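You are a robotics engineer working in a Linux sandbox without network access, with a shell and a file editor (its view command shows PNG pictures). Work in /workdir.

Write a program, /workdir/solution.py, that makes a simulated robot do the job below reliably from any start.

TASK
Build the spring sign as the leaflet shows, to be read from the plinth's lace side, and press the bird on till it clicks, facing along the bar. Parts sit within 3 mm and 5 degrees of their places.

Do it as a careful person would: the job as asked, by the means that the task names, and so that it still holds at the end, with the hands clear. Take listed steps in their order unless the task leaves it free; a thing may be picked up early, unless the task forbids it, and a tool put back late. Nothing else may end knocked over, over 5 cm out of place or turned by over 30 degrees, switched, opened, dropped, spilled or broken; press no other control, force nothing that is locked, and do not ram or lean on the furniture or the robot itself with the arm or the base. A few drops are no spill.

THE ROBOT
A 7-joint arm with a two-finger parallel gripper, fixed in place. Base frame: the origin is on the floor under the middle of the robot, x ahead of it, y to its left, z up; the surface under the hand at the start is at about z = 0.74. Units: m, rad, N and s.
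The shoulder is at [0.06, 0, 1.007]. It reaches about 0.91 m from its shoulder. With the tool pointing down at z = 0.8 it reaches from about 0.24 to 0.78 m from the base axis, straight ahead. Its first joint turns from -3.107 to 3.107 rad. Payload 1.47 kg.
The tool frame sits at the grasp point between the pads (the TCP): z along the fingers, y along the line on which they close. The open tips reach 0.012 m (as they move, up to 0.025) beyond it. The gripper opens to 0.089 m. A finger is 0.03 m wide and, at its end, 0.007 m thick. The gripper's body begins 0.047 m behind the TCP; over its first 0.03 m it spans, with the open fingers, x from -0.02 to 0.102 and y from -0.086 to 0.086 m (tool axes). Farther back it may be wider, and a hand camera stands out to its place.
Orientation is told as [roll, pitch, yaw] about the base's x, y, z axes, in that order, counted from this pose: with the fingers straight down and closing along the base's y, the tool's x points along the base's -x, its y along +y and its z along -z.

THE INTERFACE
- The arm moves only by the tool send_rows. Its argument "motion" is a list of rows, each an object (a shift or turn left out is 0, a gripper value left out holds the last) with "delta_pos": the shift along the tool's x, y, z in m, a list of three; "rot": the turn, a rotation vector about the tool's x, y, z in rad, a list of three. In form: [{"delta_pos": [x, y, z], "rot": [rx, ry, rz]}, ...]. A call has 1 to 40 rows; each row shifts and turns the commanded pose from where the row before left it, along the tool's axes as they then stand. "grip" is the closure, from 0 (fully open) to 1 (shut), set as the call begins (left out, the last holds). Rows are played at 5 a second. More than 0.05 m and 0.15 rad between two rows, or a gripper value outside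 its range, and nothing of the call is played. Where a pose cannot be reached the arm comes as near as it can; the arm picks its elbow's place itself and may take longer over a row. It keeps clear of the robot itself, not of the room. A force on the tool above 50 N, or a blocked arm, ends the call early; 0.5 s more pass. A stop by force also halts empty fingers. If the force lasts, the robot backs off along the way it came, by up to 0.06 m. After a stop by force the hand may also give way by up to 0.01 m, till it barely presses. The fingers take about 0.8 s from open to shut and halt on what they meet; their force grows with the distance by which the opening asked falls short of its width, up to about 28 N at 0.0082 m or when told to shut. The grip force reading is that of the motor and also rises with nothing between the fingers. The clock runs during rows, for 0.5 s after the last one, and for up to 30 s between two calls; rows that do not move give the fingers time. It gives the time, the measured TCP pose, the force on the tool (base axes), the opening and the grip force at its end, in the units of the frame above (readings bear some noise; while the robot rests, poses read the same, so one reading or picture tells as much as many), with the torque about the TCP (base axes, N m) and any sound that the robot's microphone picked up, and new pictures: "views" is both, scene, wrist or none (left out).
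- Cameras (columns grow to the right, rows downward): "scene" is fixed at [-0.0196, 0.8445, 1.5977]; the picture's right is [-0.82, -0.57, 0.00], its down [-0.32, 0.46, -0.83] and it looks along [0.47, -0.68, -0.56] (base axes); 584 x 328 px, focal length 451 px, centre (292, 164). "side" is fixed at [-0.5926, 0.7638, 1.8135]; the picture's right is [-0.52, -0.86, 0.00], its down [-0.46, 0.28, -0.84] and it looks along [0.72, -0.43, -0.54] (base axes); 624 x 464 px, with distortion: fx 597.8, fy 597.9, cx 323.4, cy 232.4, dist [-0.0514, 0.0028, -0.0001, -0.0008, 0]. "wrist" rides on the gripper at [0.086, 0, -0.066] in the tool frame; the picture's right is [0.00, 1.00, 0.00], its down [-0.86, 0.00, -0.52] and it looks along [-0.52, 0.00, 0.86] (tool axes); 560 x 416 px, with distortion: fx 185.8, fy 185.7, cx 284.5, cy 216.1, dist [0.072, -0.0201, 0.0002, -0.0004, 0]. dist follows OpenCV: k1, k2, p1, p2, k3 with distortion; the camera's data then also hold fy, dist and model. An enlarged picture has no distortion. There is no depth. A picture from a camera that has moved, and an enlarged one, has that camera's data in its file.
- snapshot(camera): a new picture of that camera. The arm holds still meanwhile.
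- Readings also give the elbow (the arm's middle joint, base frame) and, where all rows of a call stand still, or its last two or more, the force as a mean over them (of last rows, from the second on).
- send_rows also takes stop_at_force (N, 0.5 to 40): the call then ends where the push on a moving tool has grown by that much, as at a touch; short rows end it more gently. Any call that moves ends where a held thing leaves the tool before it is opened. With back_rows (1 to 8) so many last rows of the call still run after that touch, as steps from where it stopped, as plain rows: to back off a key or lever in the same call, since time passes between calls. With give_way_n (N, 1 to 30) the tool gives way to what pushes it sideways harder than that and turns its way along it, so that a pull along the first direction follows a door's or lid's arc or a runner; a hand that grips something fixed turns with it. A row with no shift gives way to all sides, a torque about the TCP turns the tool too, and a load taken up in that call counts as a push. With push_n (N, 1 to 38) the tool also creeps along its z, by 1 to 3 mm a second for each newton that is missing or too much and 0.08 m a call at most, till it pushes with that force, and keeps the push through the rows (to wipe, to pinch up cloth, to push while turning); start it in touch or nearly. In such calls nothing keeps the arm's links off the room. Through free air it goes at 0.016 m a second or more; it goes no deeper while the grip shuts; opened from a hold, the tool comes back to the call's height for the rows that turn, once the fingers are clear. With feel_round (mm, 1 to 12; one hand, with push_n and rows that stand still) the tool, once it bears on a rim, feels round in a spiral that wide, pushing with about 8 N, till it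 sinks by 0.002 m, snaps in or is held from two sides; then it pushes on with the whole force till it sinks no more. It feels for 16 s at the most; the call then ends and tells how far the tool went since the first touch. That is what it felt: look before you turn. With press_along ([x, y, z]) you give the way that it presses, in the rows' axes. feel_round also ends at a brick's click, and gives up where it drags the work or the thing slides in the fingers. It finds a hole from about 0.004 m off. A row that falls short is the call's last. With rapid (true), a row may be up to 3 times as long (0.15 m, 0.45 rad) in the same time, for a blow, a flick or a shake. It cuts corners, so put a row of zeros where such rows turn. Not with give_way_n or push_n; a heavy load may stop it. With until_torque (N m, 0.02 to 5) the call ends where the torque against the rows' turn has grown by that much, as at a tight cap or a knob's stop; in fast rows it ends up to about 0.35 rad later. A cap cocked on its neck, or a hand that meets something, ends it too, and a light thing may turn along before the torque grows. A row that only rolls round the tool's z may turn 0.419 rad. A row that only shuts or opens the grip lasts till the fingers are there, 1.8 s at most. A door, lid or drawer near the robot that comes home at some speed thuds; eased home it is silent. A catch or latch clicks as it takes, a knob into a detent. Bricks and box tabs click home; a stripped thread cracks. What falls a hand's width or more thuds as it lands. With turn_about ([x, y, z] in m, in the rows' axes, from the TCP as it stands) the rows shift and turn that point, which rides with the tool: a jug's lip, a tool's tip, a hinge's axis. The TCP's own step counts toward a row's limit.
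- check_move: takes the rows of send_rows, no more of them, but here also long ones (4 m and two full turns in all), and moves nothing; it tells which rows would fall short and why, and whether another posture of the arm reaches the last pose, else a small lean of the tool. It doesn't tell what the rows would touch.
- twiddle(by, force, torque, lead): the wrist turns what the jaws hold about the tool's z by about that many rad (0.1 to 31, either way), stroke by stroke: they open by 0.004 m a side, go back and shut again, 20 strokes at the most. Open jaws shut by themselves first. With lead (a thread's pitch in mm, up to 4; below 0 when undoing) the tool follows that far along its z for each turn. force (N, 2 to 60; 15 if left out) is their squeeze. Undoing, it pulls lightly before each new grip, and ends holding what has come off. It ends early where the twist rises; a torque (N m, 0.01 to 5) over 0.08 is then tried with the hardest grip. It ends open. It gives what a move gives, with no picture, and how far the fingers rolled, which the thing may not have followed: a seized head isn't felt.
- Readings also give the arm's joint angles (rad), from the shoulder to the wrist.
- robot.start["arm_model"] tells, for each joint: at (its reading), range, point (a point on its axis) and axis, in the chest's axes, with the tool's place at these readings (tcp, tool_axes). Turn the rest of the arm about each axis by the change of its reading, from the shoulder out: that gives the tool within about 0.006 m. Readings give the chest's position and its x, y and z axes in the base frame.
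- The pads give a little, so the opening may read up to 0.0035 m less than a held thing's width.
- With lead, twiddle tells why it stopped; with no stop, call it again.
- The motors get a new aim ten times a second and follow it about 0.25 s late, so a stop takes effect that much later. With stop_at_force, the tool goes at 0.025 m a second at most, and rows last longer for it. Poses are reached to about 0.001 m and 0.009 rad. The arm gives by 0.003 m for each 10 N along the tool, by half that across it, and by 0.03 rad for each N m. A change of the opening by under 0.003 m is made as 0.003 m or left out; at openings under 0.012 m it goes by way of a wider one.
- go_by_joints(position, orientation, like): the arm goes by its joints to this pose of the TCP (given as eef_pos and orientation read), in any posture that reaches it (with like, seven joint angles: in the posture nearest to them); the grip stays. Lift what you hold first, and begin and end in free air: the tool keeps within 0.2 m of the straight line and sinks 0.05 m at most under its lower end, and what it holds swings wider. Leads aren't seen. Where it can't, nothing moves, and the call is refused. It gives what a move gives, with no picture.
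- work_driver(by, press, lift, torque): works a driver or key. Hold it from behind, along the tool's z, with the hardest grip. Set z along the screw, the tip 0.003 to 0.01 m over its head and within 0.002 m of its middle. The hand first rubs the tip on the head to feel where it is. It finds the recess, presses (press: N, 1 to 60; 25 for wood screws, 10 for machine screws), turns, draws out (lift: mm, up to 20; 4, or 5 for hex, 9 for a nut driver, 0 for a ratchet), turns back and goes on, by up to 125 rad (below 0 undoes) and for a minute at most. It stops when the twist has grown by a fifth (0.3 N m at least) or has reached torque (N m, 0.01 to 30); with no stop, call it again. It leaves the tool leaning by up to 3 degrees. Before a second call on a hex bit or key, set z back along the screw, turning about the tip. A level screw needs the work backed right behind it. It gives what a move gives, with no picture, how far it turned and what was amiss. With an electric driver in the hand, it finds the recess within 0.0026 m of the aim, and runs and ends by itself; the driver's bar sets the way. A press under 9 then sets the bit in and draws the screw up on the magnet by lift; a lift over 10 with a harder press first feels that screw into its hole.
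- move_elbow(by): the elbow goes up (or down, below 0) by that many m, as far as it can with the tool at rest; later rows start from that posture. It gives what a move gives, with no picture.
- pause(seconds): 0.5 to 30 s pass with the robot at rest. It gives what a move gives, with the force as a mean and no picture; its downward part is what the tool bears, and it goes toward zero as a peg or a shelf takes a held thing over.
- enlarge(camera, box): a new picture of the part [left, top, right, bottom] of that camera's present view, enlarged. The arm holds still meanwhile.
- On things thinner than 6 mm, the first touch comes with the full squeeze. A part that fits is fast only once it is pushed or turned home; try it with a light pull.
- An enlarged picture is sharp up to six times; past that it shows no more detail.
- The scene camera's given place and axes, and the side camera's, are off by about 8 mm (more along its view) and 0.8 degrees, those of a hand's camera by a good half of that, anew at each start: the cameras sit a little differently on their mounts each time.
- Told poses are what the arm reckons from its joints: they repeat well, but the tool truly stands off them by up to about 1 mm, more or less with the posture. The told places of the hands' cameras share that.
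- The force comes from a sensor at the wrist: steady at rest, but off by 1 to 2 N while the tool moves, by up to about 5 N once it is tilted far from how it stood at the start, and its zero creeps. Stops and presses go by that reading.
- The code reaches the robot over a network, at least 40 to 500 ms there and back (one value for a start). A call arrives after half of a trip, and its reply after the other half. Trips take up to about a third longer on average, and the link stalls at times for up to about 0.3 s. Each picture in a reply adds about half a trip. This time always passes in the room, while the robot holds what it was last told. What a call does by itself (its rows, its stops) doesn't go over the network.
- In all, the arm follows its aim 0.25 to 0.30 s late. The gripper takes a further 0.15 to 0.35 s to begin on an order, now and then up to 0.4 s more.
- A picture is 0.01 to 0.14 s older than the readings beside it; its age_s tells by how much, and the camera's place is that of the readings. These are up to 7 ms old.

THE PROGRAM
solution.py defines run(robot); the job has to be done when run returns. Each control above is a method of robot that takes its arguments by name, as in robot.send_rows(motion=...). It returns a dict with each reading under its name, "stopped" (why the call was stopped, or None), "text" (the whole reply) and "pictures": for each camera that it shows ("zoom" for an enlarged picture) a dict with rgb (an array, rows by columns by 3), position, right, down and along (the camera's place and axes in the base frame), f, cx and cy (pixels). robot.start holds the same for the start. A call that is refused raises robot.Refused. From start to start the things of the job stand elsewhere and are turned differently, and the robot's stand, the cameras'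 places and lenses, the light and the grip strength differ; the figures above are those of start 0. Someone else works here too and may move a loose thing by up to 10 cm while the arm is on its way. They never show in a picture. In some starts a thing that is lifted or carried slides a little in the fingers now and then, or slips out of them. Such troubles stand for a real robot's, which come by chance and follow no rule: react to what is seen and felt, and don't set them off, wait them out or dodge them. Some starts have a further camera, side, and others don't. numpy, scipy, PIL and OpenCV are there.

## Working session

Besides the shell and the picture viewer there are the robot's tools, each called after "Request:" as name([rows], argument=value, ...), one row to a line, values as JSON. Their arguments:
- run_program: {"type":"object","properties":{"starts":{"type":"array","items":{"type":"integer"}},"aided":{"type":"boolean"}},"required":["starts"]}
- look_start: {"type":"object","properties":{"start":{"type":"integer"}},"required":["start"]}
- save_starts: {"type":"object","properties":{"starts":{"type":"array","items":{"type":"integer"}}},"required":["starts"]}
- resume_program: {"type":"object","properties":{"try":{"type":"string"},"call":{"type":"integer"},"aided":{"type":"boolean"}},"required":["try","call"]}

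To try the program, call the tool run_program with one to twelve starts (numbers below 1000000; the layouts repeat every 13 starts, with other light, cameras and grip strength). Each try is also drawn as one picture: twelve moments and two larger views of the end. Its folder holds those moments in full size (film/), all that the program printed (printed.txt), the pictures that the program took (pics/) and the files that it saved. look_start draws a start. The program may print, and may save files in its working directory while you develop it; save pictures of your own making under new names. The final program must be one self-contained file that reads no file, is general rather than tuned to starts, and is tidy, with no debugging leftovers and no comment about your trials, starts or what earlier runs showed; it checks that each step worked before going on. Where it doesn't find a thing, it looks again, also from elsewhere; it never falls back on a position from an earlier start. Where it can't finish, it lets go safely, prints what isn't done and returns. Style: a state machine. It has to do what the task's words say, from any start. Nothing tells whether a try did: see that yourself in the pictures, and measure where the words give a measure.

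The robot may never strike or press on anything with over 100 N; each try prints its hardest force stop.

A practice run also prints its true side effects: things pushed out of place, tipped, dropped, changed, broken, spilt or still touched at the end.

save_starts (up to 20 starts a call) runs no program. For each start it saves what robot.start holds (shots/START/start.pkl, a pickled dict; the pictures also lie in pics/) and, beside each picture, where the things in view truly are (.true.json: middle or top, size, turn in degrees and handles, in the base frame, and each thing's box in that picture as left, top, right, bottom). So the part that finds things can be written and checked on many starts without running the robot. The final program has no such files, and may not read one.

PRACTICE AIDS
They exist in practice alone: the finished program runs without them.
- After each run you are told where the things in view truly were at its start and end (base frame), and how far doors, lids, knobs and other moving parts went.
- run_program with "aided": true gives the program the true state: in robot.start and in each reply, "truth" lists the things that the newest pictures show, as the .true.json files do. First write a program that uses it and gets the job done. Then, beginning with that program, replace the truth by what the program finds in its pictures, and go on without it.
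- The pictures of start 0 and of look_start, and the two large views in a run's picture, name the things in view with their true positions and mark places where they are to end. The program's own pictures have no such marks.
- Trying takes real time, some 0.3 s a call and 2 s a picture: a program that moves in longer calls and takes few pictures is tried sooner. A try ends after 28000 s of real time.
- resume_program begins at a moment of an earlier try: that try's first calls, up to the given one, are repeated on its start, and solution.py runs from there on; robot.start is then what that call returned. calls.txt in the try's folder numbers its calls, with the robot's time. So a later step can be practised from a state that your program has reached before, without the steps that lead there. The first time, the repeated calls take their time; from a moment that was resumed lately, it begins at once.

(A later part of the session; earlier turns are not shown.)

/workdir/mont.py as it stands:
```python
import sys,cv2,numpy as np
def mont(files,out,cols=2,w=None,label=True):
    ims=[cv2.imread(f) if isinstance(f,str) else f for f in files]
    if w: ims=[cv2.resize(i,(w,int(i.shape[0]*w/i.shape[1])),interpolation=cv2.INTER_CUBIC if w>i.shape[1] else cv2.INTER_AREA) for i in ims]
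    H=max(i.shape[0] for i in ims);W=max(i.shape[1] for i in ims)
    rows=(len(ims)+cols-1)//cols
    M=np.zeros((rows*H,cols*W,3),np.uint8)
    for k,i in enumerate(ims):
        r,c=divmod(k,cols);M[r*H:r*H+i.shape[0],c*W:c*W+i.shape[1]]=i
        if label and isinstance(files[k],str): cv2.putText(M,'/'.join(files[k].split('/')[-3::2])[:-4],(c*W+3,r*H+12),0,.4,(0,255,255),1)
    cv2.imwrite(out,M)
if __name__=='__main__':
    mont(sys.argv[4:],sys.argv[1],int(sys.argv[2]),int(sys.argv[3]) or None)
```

Request:
run_program(starts=[1,2,3,4,5,6,7,8,9,10,11,12], aided=true)

```text
start 1: the program ran to its end; ended at 40 s after 34 calls; force stops 0; side effects: none; picture: runs/008_start1/film.png
truly, at the start (base frame, m): pink letter middle [0.506, -0.208, 0.782], turned -110.0 degrees; yellow letter middle [0.424, 0.042, 0.782], turned -44.0 degrees; teal letter middle [0.608, -0.35, 0.782], turned 102.0 degrees; wooden tulip middle [0.568, 0.366, 0.783], turned 129.0 degrees; purple letter middle [0.721, -0.316, 0.782], turned -111.0 degrees; blue letter middle [0.551, 0.139, 0.782], turned 9.0 degrees; sign post middle [0.523, 0.265, 0.806], turned -96.0 degrees; sign post middle [0.518, 0.216, 0.806], turned -96.0 degrees; hello bar middle [0.747, -0.071, 0.762], turned -85.0 degrees; wooden bird middle [0.529, -0.416, 0.749], turned 50.0 degrees; post holder middle [0.521, 0.241, 0.752], turned -96.0 degrees
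truly, at the end (base frame, m): pink letter middle [0.506, -0.208, 0.782], turned -110.0 degrees; yellow letter middle [0.424, 0.042, 0.782], turned -44.0 degrees; teal letter middle [0.608, -0.35, 0.782], turned 102.0 degrees; wooden tulip middle [0.568, 0.366, 0.783], turned 129.0 degrees; purple letter middle [0.721, -0.316, 0.782], turned -111.0 degrees; blue letter middle [0.551, 0.139, 0.782], turned 9.0 degrees; sign post middle [0.523, 0.265, 0.806], turned -96.0 degrees; sign post middle [0.518, 0.216, 0.806], turned -96.0 degrees; hello bar middle [0.747, -0.071, 0.762], turned -85.0 degrees; wooden bird middle [0.529, -0.416, 0.749], turned 50.0 degrees; sign plinth middle [0.637, -0.066, 0.756], turned -79.0 degrees; spring sign leaflet middle [0.917, 0.026, 0.873], turned -81.0 degrees; post holder middle [0.521, 0.241, 0.752], turned -96.0 degrees

start 2: the program ran to its end; ended at 40 s after 34 calls; force stops 0; side effects: none; picture: runs/008_start2/film.png
truly, at the start (base frame, m): pink letter middle [0.657, -0.208, 0.782], turned 3.0 degrees; yellow letter middle [0.558, 0.254, 0.782], turned -121.0 degrees; teal letter middle [0.543, -0.079, 0.782], turned 56.0 degrees; wooden tulip middle [0.496, 0.151, 0.783], turned 170.0 degrees; purple letter middle [0.809, -0.271, 0.782], turned -5.0 degrees; blue letter middle [0.451, 0.189, 0.782], turned 66.0 degrees; sign post middle [0.541, 0.376, 0.806], turned -44.0 degrees; sign post middle [0.577, 0.342, 0.806], turned -44.0 degrees; hello bar middle [0.73, 0.09, 0.762], turned -79.0 degrees; wooden bird middle [0.578, -0.156, 0.749], turned 67.0 degrees; post holder middle [0.559, 0.359, 0.752], turned -44.0 degrees
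truly, at the end (base frame, m): pink letter middle [0.657, -0.208, 0.782], turned 3.0 degrees; yellow letter middle [0.558, 0.254, 0.782], turned -121.0 degrees; teal letter middle [0.543, -0.079, 0.782], turned 56.0 degrees; wooden tulip middle [0.496, 0.151, 0.783], turned 170.0 degrees; purple letter middle [0.809, -0.271, 0.782], turned -5.0 degrees; blue letter middle [0.451, 0.189, 0.782], turned 66.0 degrees; sign post middle [0.541, 0.376, 0.806], turned -44.0 degrees; sign post middle [0.577, 0.342, 0.806], turned -44.0 degrees; hello bar middle [0.73, 0.09, 0.762], turned -79.0 degrees; wooden bird middle [0.578, -0.156, 0.749], turned 67.0 degrees; sign plinth middle [0.673, 0.04, 0.756], turned -79.0 degrees; spring sign leaflet middle [0.925, 0.117, 0.873], turned -78.0 degrees; post holder middle [0.559, 0.359, 0.752], turned -44.0 degrees

start 3: the program ran to its end; ended at 58 s after 34 calls; force stops 0; side effects: none; picture: runs/008_start3/film.png
truly, at the start (base frame, m): pink letter middle [0.58, -0.269, 0.782], turned 137.0 degrees; yellow letter middle [0.502, 0.19, 0.782], turned 10.0 degrees; teal letter middle [0.721, -0.254, 0.782], turned 50.0 degrees; wooden tulip middle [0.642, 0.306, 0.783], turned -149.0 degrees; purple letter middle [0.636, -0.334, 0.782], turned -55.0 degrees; blue letter middle [0.466, 0.137, 0.782], turned 150.0 degrees; sign post middle [0.688, 0.361, 0.806], turned -52.0 degrees; sign post middle [0.719, 0.322, 0.806], turned -52.0 degrees; hello bar middle [0.755, 0.028, 0.762], turned -79.0 degrees; wooden bird middle [0.446, -0.183, 0.749], turned -165.0 degrees; sign plinth middle [0.637, 0.005, 0.756], turned -79.0 degrees
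truly, at the end (base frame, m): pink letter middle [0.58, -0.269, 0.782], turned 137.0 degrees; yellow letter middle [0.502, 0.19, 0.782], turned 10.0 degrees; teal letter middle [0.721, -0.254, 0.782], turned 50.0 degrees; wooden tulip middle [0.642, 0.306, 0.783], turned -149.0 degrees; purple letter middle [0.636, -0.334, 0.782], turned -55.0 degrees; blue letter middle [0.466, 0.137, 0.782], turned 150.0 degrees; sign post middle [0.688, 0.361, 0.806], turned -52.0 degrees; sign post middle [0.719, 0.322, 0.806], turned -52.0 degrees; hello bar middle [0.755, 0.028, 0.762], turned -79.0 degrees; wooden bird middle [0.446, -0.183, 0.749], turned -165.0 degrees; sign plinth middle [0.637, 0.005, 0.756], turned -79.0 degrees; spring sign leaflet middle [0.909, -0.011, 0.873], turned -78.0 degrees; post holder middle [0.704, 0.342, 0.752], turned -52.0 degrees

start 4: the program ran to its end; ended at 43 s after 34 calls; force stops 0; side effects: none; picture: runs/008_start4/film.png
truly, at the start (base frame, m): pink letter middle [0.757, -0.272, 0.782], turned -124.0 degrees; yellow letter middle [0.473, 0.268, 0.782], turned 143.0 degrees; teal letter middle [0.55, -0.368, 0.782], turned 177.0 degrees; wooden tulip middle [0.446, 0.331, 0.783], turned 84.0 degrees; purple letter middle [0.607, -0.231, 0.782], turned 127.0 degrees; blue letter middle [0.485, 0.404, 0.782], turned 144.0 degrees; sign post middle [0.601, 0.381, 0.806], turned -114.0 degrees; sign post middle [0.58, 0.336, 0.806], turned -114.0 degrees; hello bar middle [0.701, 0.109, 0.762], turned -73.0 degrees; wooden bird middle [0.864, -0.159, 0.749], turned -78.0 degrees; post holder middle [0.59, 0.358, 0.752], turned -114.0 degrees; sign plinth middle [0.637, 0.075, 0.756], turned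 -79.0 degrees
truly, at the end (base frame, m): pink letter middle [0.757, -0.272, 0.782], turned -124.0 degrees; yellow letter middle [0.473, 0.268, 0.782], turned 143.0 degrees; teal letter middle [0.55, -0.368, 0.782], turned 177.0 degrees; wooden tulip middle [0.446, 0.331, 0.783], turned 84.0 degrees; purple letter middle [0.607, -0.231, 0.782], turned 127.0 degrees; blue letter middle [0.485, 0.404, 0.782], turned 144.0 degrees; sign post middle [0.601, 0.381, 0.806], turned -114.0 degrees; sign post middle [0.58, 0.336, 0.806], turned -114.0 degrees; hello bar middle [0.701, 0.109, 0.762], turned -73.0 degrees; wooden bird middle [0.864, -0.159, 0.749], turned -78.0 degrees; sign plinth middle [0.637, 0.075, 0.756], turned -79.0 degrees; spring sign leaflet middle [0.908, 0.135, 0.873], turned -74.0 degrees; post holder middle [0.59, 0.358, 0.752], turned -114.0 degrees

start 5: the program crashed; ended at 0 s after 1 calls; force stops 0; side effects: none; picture: runs/008_start5/film.png
truly, at the start (base frame, m): pink letter middle [0.553, -0.446, 0.782], turned -110.0 degrees; yellow letter middle [0.609, 0.403, 0.782], turned -80.0 degrees; teal letter middle [0.596, -0.363, 0.782], turned -23.0 degrees; wooden tulip middle [0.39, 0.064, 0.783], turned 149.0 degrees; purple letter middle [0.719, -0.25, 0.782], turned 101.0 degrees; blue letter middle [0.811, 0.329, 0.782], turned -153.0 degrees; sign post middle [0.66, 0.282, 0.806], turned -57.0 degrees; sign post middle [0.687, 0.24, 0.806], turned -57.0 degrees; hello bar middle [0.715, -0.007, 0.762], turned -87.0 degrees; wooden bird middle [0.418, -0.189, 0.749], turned -158.0 degrees; sign plinth middle [0.637, 0.005, 0.756], turned -79.0 degrees
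truly, at the end (base frame, m): pink letter middle [0.553, -0.446, 0.782], turned -110.0 degrees; yellow letter middle [0.609, 0.403, 0.782], turned -80.0 degrees; teal letter middle [0.596, -0.363, 0.782], turned -23.0 degrees; wooden tulip middle [0.39, 0.064, 0.783], turned 149.0 degrees; purple letter middle [0.719, -0.25, 0.782], turned 101.0 degrees; blue letter middle [0.811, 0.329, 0.782], turned -153.0 degrees; sign post middle [0.66, 0.282, 0.806], turned -57.0 degrees; sign post middle [0.687, 0.24, 0.806], turned -57.0 degrees; hello bar middle [0.715, -0.007, 0.762], turned -87.0 degrees; wooden bird middle [0.418, -0.189, 0.749], turned -158.0 degrees; sign plinth middle [0.637, 0.005, 0.756], turned -79.0 degrees
Traceback (most recent call last):
  File "solution.py", line 68, in run
    go(np.array([.46,y,1.04]),tool_R(0,.54));shot('survey')
    ~~^^^^^^^^^^^^^^^^^^^^^^^^^^^^^^^^^^^^^^
  File "solution.py", line 61, in go
    r=robot.go_by_joints(position=list(map(float,p)),orientation=rpy(R).tolist(),like=q.tolist())
Refused: it found no way there; nothing moved

start 6: the program ran to its end; ended at 40 s after 34 calls; force stops 0; side effects: none; picture: runs/008_start6/film.png
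truly, at the start (base frame, m): pink letter middle [0.803, -0.265, 0.782], turned -74.0 degrees; yellow letter middle [0.397, 0.264, 0.782], turned -98.0 degrees; teal letter middle [0.756, -0.17, 0.782], turned 152.0 degrees; wooden tulip middle [0.473, 0.181, 0.783], turned -97.0 degrees; purple letter middle [0.581, -0.308, 0.782], turned 117.0 degrees; blue letter middle [0.702, 0.274, 0.782], turned -140.0 degrees; sign post middle [0.622, 0.341, 0.806], turned -74.0 degrees; sign post middle [0.636, 0.293, 0.806], turned -74.0 degrees; hello bar middle [0.704, 0.066, 0.762], turned -65.0 degrees; wooden bird middle [0.512, -0.132, 0.749], turned 56.0 degrees; post holder middle [0.629, 0.317, 0.752], turned -74.0 degrees; sign plinth middle [0.637, 0.004, 0.756], turned -79.0 degrees
truly, at the end (base frame, m): pink letter middle [0.803, -0.265, 0.782], turned -74.0 degrees; yellow letter middle [0.397, 0.264, 0.782], turned -98.0 degrees; teal letter middle [0.756, -0.17, 0.782], turned 152.0 degrees; wooden tulip middle [0.473, 0.181, 0.783], turned -97.0 degrees; purple letter middle [0.581, -0.308, 0.782], turned 117.0 degrees; blue letter middle [0.702, 0.274, 0.782], turned -140.0 degrees; sign post middle [0.622, 0.341, 0.806], turned -74.0 degrees; sign post middle [0.636, 0.293, 0.806], turned -74.0 degrees; hello bar middle [0.704, 0.066, 0.762], turned -65.0 degrees; wooden bird middle [0.512, -0.132, 0.749], turned 56.0 degrees; sign plinth middle [0.637, 0.004, 0.756], turned -79.0 degrees; spring sign leaflet middle [0.921, 0.03, 0.873], turned -81.0 degrees; post holder middle [0.629, 0.317, 0.752], turned -74.0 degrees

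start 7: the program ran to its end; ended at 43 s after 34 calls; force stops 0; side effects: none; picture: runs/008_start7/film.png
truly, at the start (base frame, m): pink letter middle [0.597, -0.405, 0.782], turned -148.0 degrees; yellow letter middle [0.42, 0.15, 0.782], turned -131.0 degrees; teal letter middle [0.523, -0.121, 0.782], turned -20.0 degrees; wooden tulip middle [0.487, 0.278, 0.783], turned 31.0 degrees; purple letter middle [0.669, -0.257, 0.782], turned 23.0 degrees; blue letter middle [0.745, 0.4, 0.782], turned -85.0 degrees; sign post middle [0.651, 0.35, 0.806], turned -42.0 degrees; sign post middle [0.688, 0.316, 0.806], turned -42.0 degrees; hello bar middle [0.699, -0.01, 0.762], turned -79.0 degrees; wooden bird middle [0.8, -0.219, 0.749], turned -40.0 degrees; sign plinth middle [0.637, 0.005, 0.756], turned -79.0 degrees; post holder middle [0.669, 0.333, 0.752], turned -42.0 degrees
truly, at the end (base frame, m): pink letter middle [0.597, -0.405, 0.782], turned -148.0 degrees; yellow letter middle [0.42, 0.15, 0.782], turned -131.0 degrees; teal letter middle [0.523, -0.121, 0.782], turned -20.0 degrees; wooden tulip middle [0.487, 0.278, 0.783], turned 31.0 degrees; purple letter middle [0.669, -0.257, 0.782], turned 23.0 degrees; blue letter middle [0.745, 0.4, 0.782], turned -85.0 degrees; sign post middle [0.651, 0.35, 0.806], turned -42.0 degrees; sign post middle [0.688, 0.316, 0.806], turned -42.0 degrees; hello bar middle [0.699, -0.01, 0.762], turned -79.0 degrees; wooden bird middle [0.8, -0.219, 0.749], turned -40.0 degrees; sign plinth middle [0.637, 0.005, 0.756], turned -79.0 degrees; spring sign leaflet middle [0.897, 0.075, 0.873], turned -83.0 degrees; post holder middle [0.669, 0.333, 0.752], turned -42.0 degrees

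start 8: the program ran to its end; ended at 45 s after 34 calls; force stops 0; side effects: none; picture: runs/008_start8/film.png
truly, at the start (base frame, m): pink letter middle [0.855, -0.228, 0.782], turned 65.0 degrees; yellow letter middle [0.812, 0.355, 0.782], turned 130.0 degrees; teal letter middle [0.533, -0.15, 0.782], turned -135.0 degrees; wooden tulip middle [0.421, -0.026, 0.783], turned 103.0 degrees; purple letter middle [0.478, -0.08, 0.782], turned -67.0 degrees; blue letter middle [0.478, 0.201, 0.782], turned 52.0 degrees; sign post middle [0.689, 0.293, 0.806], turned -82.0 degrees; sign post middle [0.696, 0.244, 0.806], turned -82.0 degrees; hello bar middle [0.752, -0.052, 0.762], turned -85.0 degrees; wooden bird middle [0.488, -0.22, 0.749], turned -176.0 degrees; sign plinth middle [0.637, 0.005, 0.756], turned -79.0 degrees
truly, at the end (base frame, m): pink letter middle [0.855, -0.228, 0.782], turned 65.0 degrees; yellow letter middle [0.812, 0.355, 0.782], turned 130.0 degrees; teal letter middle [0.533, -0.15, 0.782], turned -135.0 degrees; wooden tulip middle [0.421, -0.026, 0.783], turned 103.0 degrees; purple letter middle [0.478, -0.08, 0.782], turned -67.0 degrees; blue letter middle [0.478, 0.201, 0.782], turned 52.0 degrees; sign post middle [0.689, 0.293, 0.806], turned -82.0 degrees; sign post middle [0.696, 0.244, 0.806], turned -82.0 degrees; hello bar middle [0.752, -0.052, 0.762], turned -85.0 degrees; wooden bird middle [0.488, -0.22, 0.749], turned -176.0 degrees; sign plinth middle [0.637, 0.005, 0.756], turned -79.0 degrees; spring sign leaflet middle [0.924, 0.06, 0.873], turned -76.0 degrees; post holder middle [0.692, 0.268, 0.752], turned -82.0 degrees

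start 9: the program ran to its end; ended at 40 s after 34 calls; force stops 0; side effects: none; picture: runs/008_start9/film.png
truly, at the start (base frame, m): pink letter middle [0.696, -0.269, 0.782], turned -128.0 degrees; yellow letter middle [0.451, 0.385, 0.782], turned 77.0 degrees; teal letter middle [0.58, -0.182, 0.782], turned 88.0 degrees; wooden tulip middle [0.353, 0.199, 0.783], turned 132.0 degrees; purple letter middle [0.626, -0.347, 0.782], turned -82.0 degrees; blue letter middle [0.568, 0.285, 0.782], turned -56.0 degrees; sign post middle [0.702, 0.262, 0.806], turned -89.0 degrees; sign post middle [0.702, 0.212, 0.806], turned -89.0 degrees; hello bar middle [0.716, -0.028, 0.762], turned -75.0 degrees; wooden bird middle [0.468, -0.321, 0.749], turned 66.0 degrees
truly, at the end (base frame, m): pink letter middle [0.696, -0.269, 0.782], turned -128.0 degrees; yellow letter middle [0.451, 0.385, 0.782], turned 77.0 degrees; teal letter middle [0.58, -0.182, 0.782], turned 88.0 degrees; wooden tulip middle [0.353, 0.199, 0.783], turned 132.0 degrees; purple letter middle [0.626, -0.347, 0.782], turned -82.0 degrees; blue letter middle [0.568, 0.285, 0.782], turned -56.0 degrees; sign post middle [0.702, 0.262, 0.806], turned -89.0 degrees; sign post middle [0.702, 0.212, 0.806], turned -89.0 degrees; hello bar middle [0.716, -0.028, 0.762], turned -75.0 degrees; wooden bird middle [0.468, -0.321, 0.749], turned 66.0 degrees; sign plinth middle [0.637, 0.005, 0.756], turned -79.0 degrees; post holder middle [0.702, 0.237, 0.752], turned -89.0 degrees; spring sign leaflet middle [0.921, -0.048, 0.873], turned -89.0 degrees

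start 10: the program ran to its end; ended at 46 s after 34 calls; force stops 0; side effects: none; picture: runs/008_start10/film.png
truly, at the start (base frame, m): pink letter middle [0.651, -0.283, 0.782], turned 78.0 degrees; yellow letter middle [0.599, 0.35, 0.782], turned -151.0 degrees; teal letter middle [0.66, -0.406, 0.782], turned 21.0 degrees; wooden tulip middle [0.445, 0.112, 0.783], turned 50.0 degrees; purple letter middle [0.45, -0.256, 0.782], turned -15.0 degrees; blue letter middle [0.543, 0.208, 0.782], turned -90.0 degrees; sign post middle [0.697, 0.304, 0.806], turned -78.0 degrees; sign post middle [0.708, 0.255, 0.806], turned -78.0 degrees; hello bar middle [0.755, 0.027, 0.762], turned -79.0 degrees; wooden bird middle [0.46, -0.099, 0.749], turned -96.0 degrees; sign plinth middle [0.637, 0.004, 0.756], turned -79.0 degrees
truly, at the end (base frame, m): pink letter middle [0.651, -0.283, 0.782], turned 78.0 degrees; yellow letter middle [0.599, 0.35, 0.782], turned -151.0 degrees; teal letter middle [0.66, -0.406, 0.782], turned 21.0 degrees; wooden tulip middle [0.445, 0.112, 0.783], turned 50.0 degrees; purple letter middle [0.45, -0.256, 0.782], turned -15.0 degrees; blue letter middle [0.543, 0.208, 0.782], turned -90.0 degrees; sign post middle [0.697, 0.304, 0.806], turned -78.0 degrees; sign post middle [0.708, 0.255, 0.806], turned -78.0 degrees; hello bar middle [0.755, 0.027, 0.762], turned -79.0 degrees; wooden bird middle [0.46, -0.099, 0.749], turned -96.0 degrees; sign plinth middle [0.637, 0.004, 0.756], turned -79.0 degrees; spring sign leaflet middle [0.893, 0.001, 0.873], turned -86.0 degrees; post holder middle [0.702, 0.279, 0.752], turned -78.0 degrees

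start 11: the program ran to its end; ended at 46 s after 34 calls; force stops 0; side effects: none; picture: runs/008_start11/film.png
truly, at the start (base frame, m): pink letter middle [0.615, -0.313, 0.782], turned -73.0 degrees; yellow letter middle [0.469, 0.066, 0.782], turned -107.0 degrees; teal letter middle [0.576, -0.485, 0.782], turned -151.0 degrees; wooden tulip middle [0.481, 0.168, 0.783], turned -151.0 degrees; purple letter middle [0.465, -0.365, 0.782], turned 50.0 degrees; blue letter middle [0.605, 0.339, 0.782], turned 53.0 degrees; sign post middle [0.786, 0.244, 0.806], turned -44.0 degrees; sign post middle [0.822, 0.209, 0.806], turned -44.0 degrees; hello bar middle [0.715, -0.086, 0.762], turned -87.0 degrees; wooden bird middle [0.617, -0.421, 0.749], turned -51.0 degrees; sign plinth middle [0.637, -0.066, 0.756], turned -79.0 degrees; post holder middle [0.804, 0.226, 0.752], turned -44.0 degrees
truly, at the end (base frame, m): pink letter middle [0.615, -0.313, 0.782], turned -73.0 degrees; yellow letter middle [0.469, 0.066, 0.782], turned -107.0 degrees; teal letter middle [0.576, -0.485, 0.782], turned -151.0 degrees; wooden tulip middle [0.481, 0.168, 0.783], turned -151.0 degrees; purple letter middle [0.465, -0.365, 0.782], turned 50.0 degrees; blue letter middle [0.605, 0.339, 0.782], turned 53.0 degrees; sign post middle [0.786, 0.244, 0.806], turned -44.0 degrees; sign post middle [0.822, 0.209, 0.806], turned -44.0 degrees; hello bar middle [0.715, -0.086, 0.762], turned -87.0 degrees; wooden bird middle [0.617, -0.421, 0.749], turned -51.0 degrees; sign plinth middle [0.637, -0.066, 0.756], turned -79.0 degrees; spring sign leaflet middle [0.931, -0.133, 0.873], turned -79.0 degrees; post holder middle [0.804, 0.226, 0.752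], turned -44.0 degrees

start 12: the program ran to its end; ended at 40 s after 34 calls; force stops 0; side effects: none; picture: runs/008_start12/film.png
truly, at the start (base frame, m): pink letter middle [0.516, -0.262, 0.782], turned -110.0 degrees; yellow letter middle [0.654, 0.429, 0.782], turned 43.0 degrees; teal letter middle [0.599, -0.376, 0.782], turned 53.0 degrees; wooden tulip middle [0.468, 0.159, 0.783], turned -81.0 degrees; purple letter middle [0.587, -0.197, 0.782], turned 75.0 degrees; blue letter middle [0.426, 0.365, 0.782], turned -175.0 degrees; sign post middle [0.57, 0.348, 0.806], turned -67.0 degrees; sign post middle [0.589, 0.302, 0.806], turned -67.0 degrees; hello bar middle [0.694, 0.019, 0.762], turned -77.0 degrees; wooden bird middle [0.746, -0.341, 0.749], turned 20.0 degrees; post holder middle [0.579, 0.325, 0.752], turned -67.0 degrees; sign plinth middle [0.637, 0.005, 0.756], turned -79.0 degrees
truly, at the end (base frame, m): pink letter middle [0.516, -0.262, 0.782], turned -110.0 degrees; yellow letter middle [0.654, 0.429, 0.782], turned 43.0 degrees; teal letter middle [0.599, -0.376, 0.782], turned 53.0 degrees; wooden tulip middle [0.468, 0.159, 0.783], turned -81.0 degrees; purple letter middle [0.587, -0.197, 0.782], turned 75.0 degrees; blue letter middle [0.426, 0.365, 0.782], turned -175.0 degrees; sign post middle [0.57, 0.348, 0.806], turned -67.0 degrees; sign post middle [0.589, 0.302, 0.806], turned -67.0 degrees; hello bar middle [0.694, 0.019, 0.762], turned -77.0 degrees; wooden bird middle [0.746, -0.341, 0.749], turned 20.0 degrees; sign plinth middle [0.637, 0.005, 0.756], turned -79.0 degrees; spring sign leaflet middle [0.875, 0.077, 0.873], turned -77.0 degrees; post holder middle [0.579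, 0.325, 0.752], turned -67.0 degrees
```

```bash
cd /workdir; ls runs; python3 - <<E
import pickle,cv2,glob
from mont import mont
F=sorted(glob.glob('runs/0*/log.pkl'))[-12:]
Ls=[pickle.load(open(f,'rb'))[0] for f in F]
mont([l['pic']['rgb'][:,:,::-1] for L in Ls[:4] for l in L[:3]],'v/a.png',3)
mont([l['pic']['rgb'][:,:,::-1] for l in Ls[6][3:9]],'v/b.png',3)
E
```

```text
002_start1
003_start0
004_start0
005_start0
006_start0
007_start0
008_start1
008_start10
008_start11
008_start12
008_start2
008_start3
008_start4
008_start5
008_start6
008_start7
008_start8
008_start9Traceback (most recent call last):
  File "<stdin>", line 5, in <module>
KeyError: slice(None, 3, None)
```

```bash
cd /workdir && ls && ls dev runs && cat dev/a_geom.py && cat dev/b_solid.py
```

```text
dev
lay.py
mont.py
pics
runs
shots
solution.py
start0
v
dev:
a_geom.py
b_solid.py
cal_cam.pkl
cal_eef.pkl
e1.py
e2.py
e3.py
e4.py
e5.py
kin0.py
t1.py
t2.py
t3.py
t4.py

runs:
002_start1
003_start0
004_start0
005_start0
006_start0
007_start0
008_start1
008_start10
008_start11
008_start12
008_start2
008_start3
008_start4
008_start5
008_start6
008_start7
008_start8
008_start9
import cv2
import numpy as np
from scipy import ndimage
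from scipy.spatial.transform import Rotation

MM = 0.001
UP = np.array([0.0, 0.0, 1.0])


# ---------------------------------------------------------------- geometry

def unit(v):
    v = np.asarray(v, float)
    return v / np.linalg.norm(v)


def rot(v):
    return cv2.Rodrigues(np.array(v, float))[0]


def rotvec(R):
    return Rotation.from_matrix(R).as_rotvec()


def wrap(a):
    return (a + np.pi) % (2 * np.pi) - np.pi


def frame(p=(0, 0, 0), R=None):
    T = np.eye(4)
    T[:3, 3] = p
    if R is not None:
        T[:3, :3] = R
    return T


def flat_frame(x, y, z, yaw):
    return frame((x, y, z), rot((0, 0, yaw)))


def turned(v):
    return frame(R=rot(v))


def inv(T):
    return frame(-T[:3, :3].T @ T[:3, 3], T[:3, :3].T)


def apply(T, X):
    return np.asarray(X) @ T[:3, :3].T + T[:3, 3]


def shifted(T, d):
    return frame(T[:3, 3] + d, T[:3, :3])


def yaw_of(T):
    return np.arctan2(T[1, 0], T[0, 0])


def lean_of(T):
    return np.arccos(np.clip(T[2, 2], -1, 1))


def apart(A, B):
    """Distance and angle between two frames."""
    return np.linalg.norm(A[:3, 3] - B[:3, 3]), np.linalg.norm(rotvec(A[:3, :3].T @ B[:3, :3]))


def blend(A, B, s):
    w = rotvec(A[:3, :3].T @ B[:3, :3])
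    return frame(A[:3, 3] + s * (B[:3, 3] - A[:3, 3]), A[:3, :3] @ rot(s * w))


# ---------------------------------------------------------------- shapes

def rectangle(x0, x1, y0, y1):
    return np.array([[x0, y0], [x1, y0], [x1, y1], [x0, y1]], float)


def circle(x, y, radius, n=24):
    a = np.arange(n) * 2 * np.pi / n
    return np.c_[x + radius * np.cos(a), y + radius * np.sin(a)]


def in_loops(P, A, B):
    """Which 2-D points lie inside the outline made of the segments A to B."""
    y = P[:, 1:2]
    x = A[:, 0] + (y - A[:, 1]) * (B[:, 0] - A[:, 0]) / (B[:, 1] - A[:, 1] + 1e-15)
    return (((A[:, 1] > y) != (B[:, 1] > y)) & (P[:, :1] < x)).sum(1) % 2 == 1


class Prism:
    """An outline with holes (mm), drawn out from lo to hi along the part's z or y."""

    def __init__(self, loops, lo, hi, colour=None, along="z", edges="all"):
        self.colour, self.edges = colour, edges
        self.T = np.eye(4) if along == "z" else turned((np.pi / 2, 0, 0))
        self.lo, self.hi = lo * MM, hi * MM
        self.loops = []
        for i, loop in enumerate(loops):
            loop = np.reshape(loop, (-1, 2)) * MM
            area = cv2.contourArea(loop.astype(np.float32), True)
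            self.loops.append(loop if (area > 0) == (i == 0) else loop[::-1])
        self.A = np.vstack(self.loops)
        self.B = np.vstack([np.roll(loop, -1, 0) for loop in self.loops])
        d = self.B - self.A
        self.N = np.c_[d[:, 1], -d[:, 0]] / np.linalg.norm(d, axis=1)[:, None]
        ends = np.cumsum([len(loop) for loop in self.loops])[:-1]
        self.N_before = np.vstack([np.roll(n, 1, 0) for n in np.split(self.N, ends)])

    def lifted(self, P, z):
        return apply(self.T, np.c_[P, np.full(len(P), z)])

    def corners(self):
        return np.vstack([self.lifted(self.A, self.lo), self.lifted(self.A, self.hi)])

    def edge_list(self):
        """Rows of (start, end, normal on one side, normal on the other) for each edge."""
        side, before = self.lifted(self.N, 0), self.lifted(self.N_before, 0)
        cap = np.tile(self.T[:3, 2], (len(side), 1))
        kinds = {
            "top": (self.lifted(self.A, self.hi), self.lifted(self.B, self.hi), side, cap),
            "side": (self.lifted(self.A, self.lo), self.lifted(self.A, self.hi), side, before),
            "bottom": (self.lifted(self.A, self.lo), self.lifted(self.B, self.lo), side, -cap)}
        return [np.stack(e, 1) for kind, e in kinds.items() if self.edges == "all" or kind in self.edges]

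    def hides(self, X, eye):
        """Which of the points (in the part's frame) the prism hides from the eye."""
        Ti = inv(self.T)
        P, eye = apply(Ti, X), apply(Ti, eye)
        D = eye - P + 1e-12
        E = self.B - self.A
        wx, wy = self.A[:, 0] - P[:, :1], self.A[:, 1] - P[:, 1:2]
        det = D[:, :1] * E[:, 1] - D[:, 1:2] * E[:, 0] + 1e-18
        t = (wx * E[:, 1] - wy * E[:, 0]) / det
        s = (wx * D[:, 1:2] - wy * D[:, :1]) / det
        z = P[:, 2:] + t * D[:, 2:]
        hit = ((t > 0) & (t < 1) & (s >= 0) & (s <= 1) & (z > self.lo) & (z < self.hi)).any(1)
        t = (np.where(D[:, 2] > 0, self.hi, self.lo) - P[:, 2]) / D[:, 2]
        return hit | ((t > 0) & (t < 1) & in_loops(P[:, :2] + t[:, None] * D[:, :2], self.A, self.B))


def block(x0, x1, y0, y1, z0, z1, colour=None, edges="all"):
    return Prism([rectangle(x0, x1, y0, y1)], z0, z1, colour, edges=edges)


class Shape:
    """A rigid thing made of prisms, with points strung along its edges."""

    def __init__(self, prisms, spacing=1.5):
        self.prisms = prisms
        self.corners = np.vstack([p.corners() for p in prisms])
        self.lo, self.hi = self.corners.min(0), self.corners.max(0)
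        self.middle = (self.lo + self.hi) / 2
        self.radius = np.linalg.norm(self.corners - self.middle, axis=1).max()
        rows, colours = [], []
        for prism in prisms:
            for edges in prism.edge_list():
                for a, b, n1, n2 in edges:
                    n = max(1, round(np.linalg.norm(b - a) / MM / spacing))
                    rows += [(a + (b - a) * (i + 0.5) / n, unit(b - a), n1, n2) for i in range(n)]
                    colours += [prism.colour] * n
        self.X, self.tangent, self.n1, self.n2 = np.reshape(rows, (-1, 4, 3)).transpose(1, 0, 2)
        self.colours = np.array(colours)
        self.sharp = (self.n1 * self.n2).sum(1) < 0.8

    def hides(self, X, eye):
        hit = np.zeros(len(X), bool)
        D = eye - X
        s = np.clip(((self.middle - X) * D).sum(1) / (D * D).sum(1), 0, 1)
        near = np.linalg.norm(X + s[:, None] * D - self.middle, axis=1) < self.radius
        if near.any():
            for prism in self.prisms:
                hit[near] |= prism.hides(X[near], eye)
        return hit

    def edges_seen(self, eye):
        """Indices of the edge points that show from the eye, and which of them are outline."""
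        V = eye - self.X
        f1, f2 = (V * self.n1).sum(1) > 0, (V * self.n2).sum(1) > 0
        i = np.flatnonzero((f1 != f2) | (self.sharp & f1))
        i = i[~self.hides(self.X[i] + 0.15 * MM * (self.n1[i] + self.n2[i]), eye)]
        return i, f1[i] != f2[i]
```

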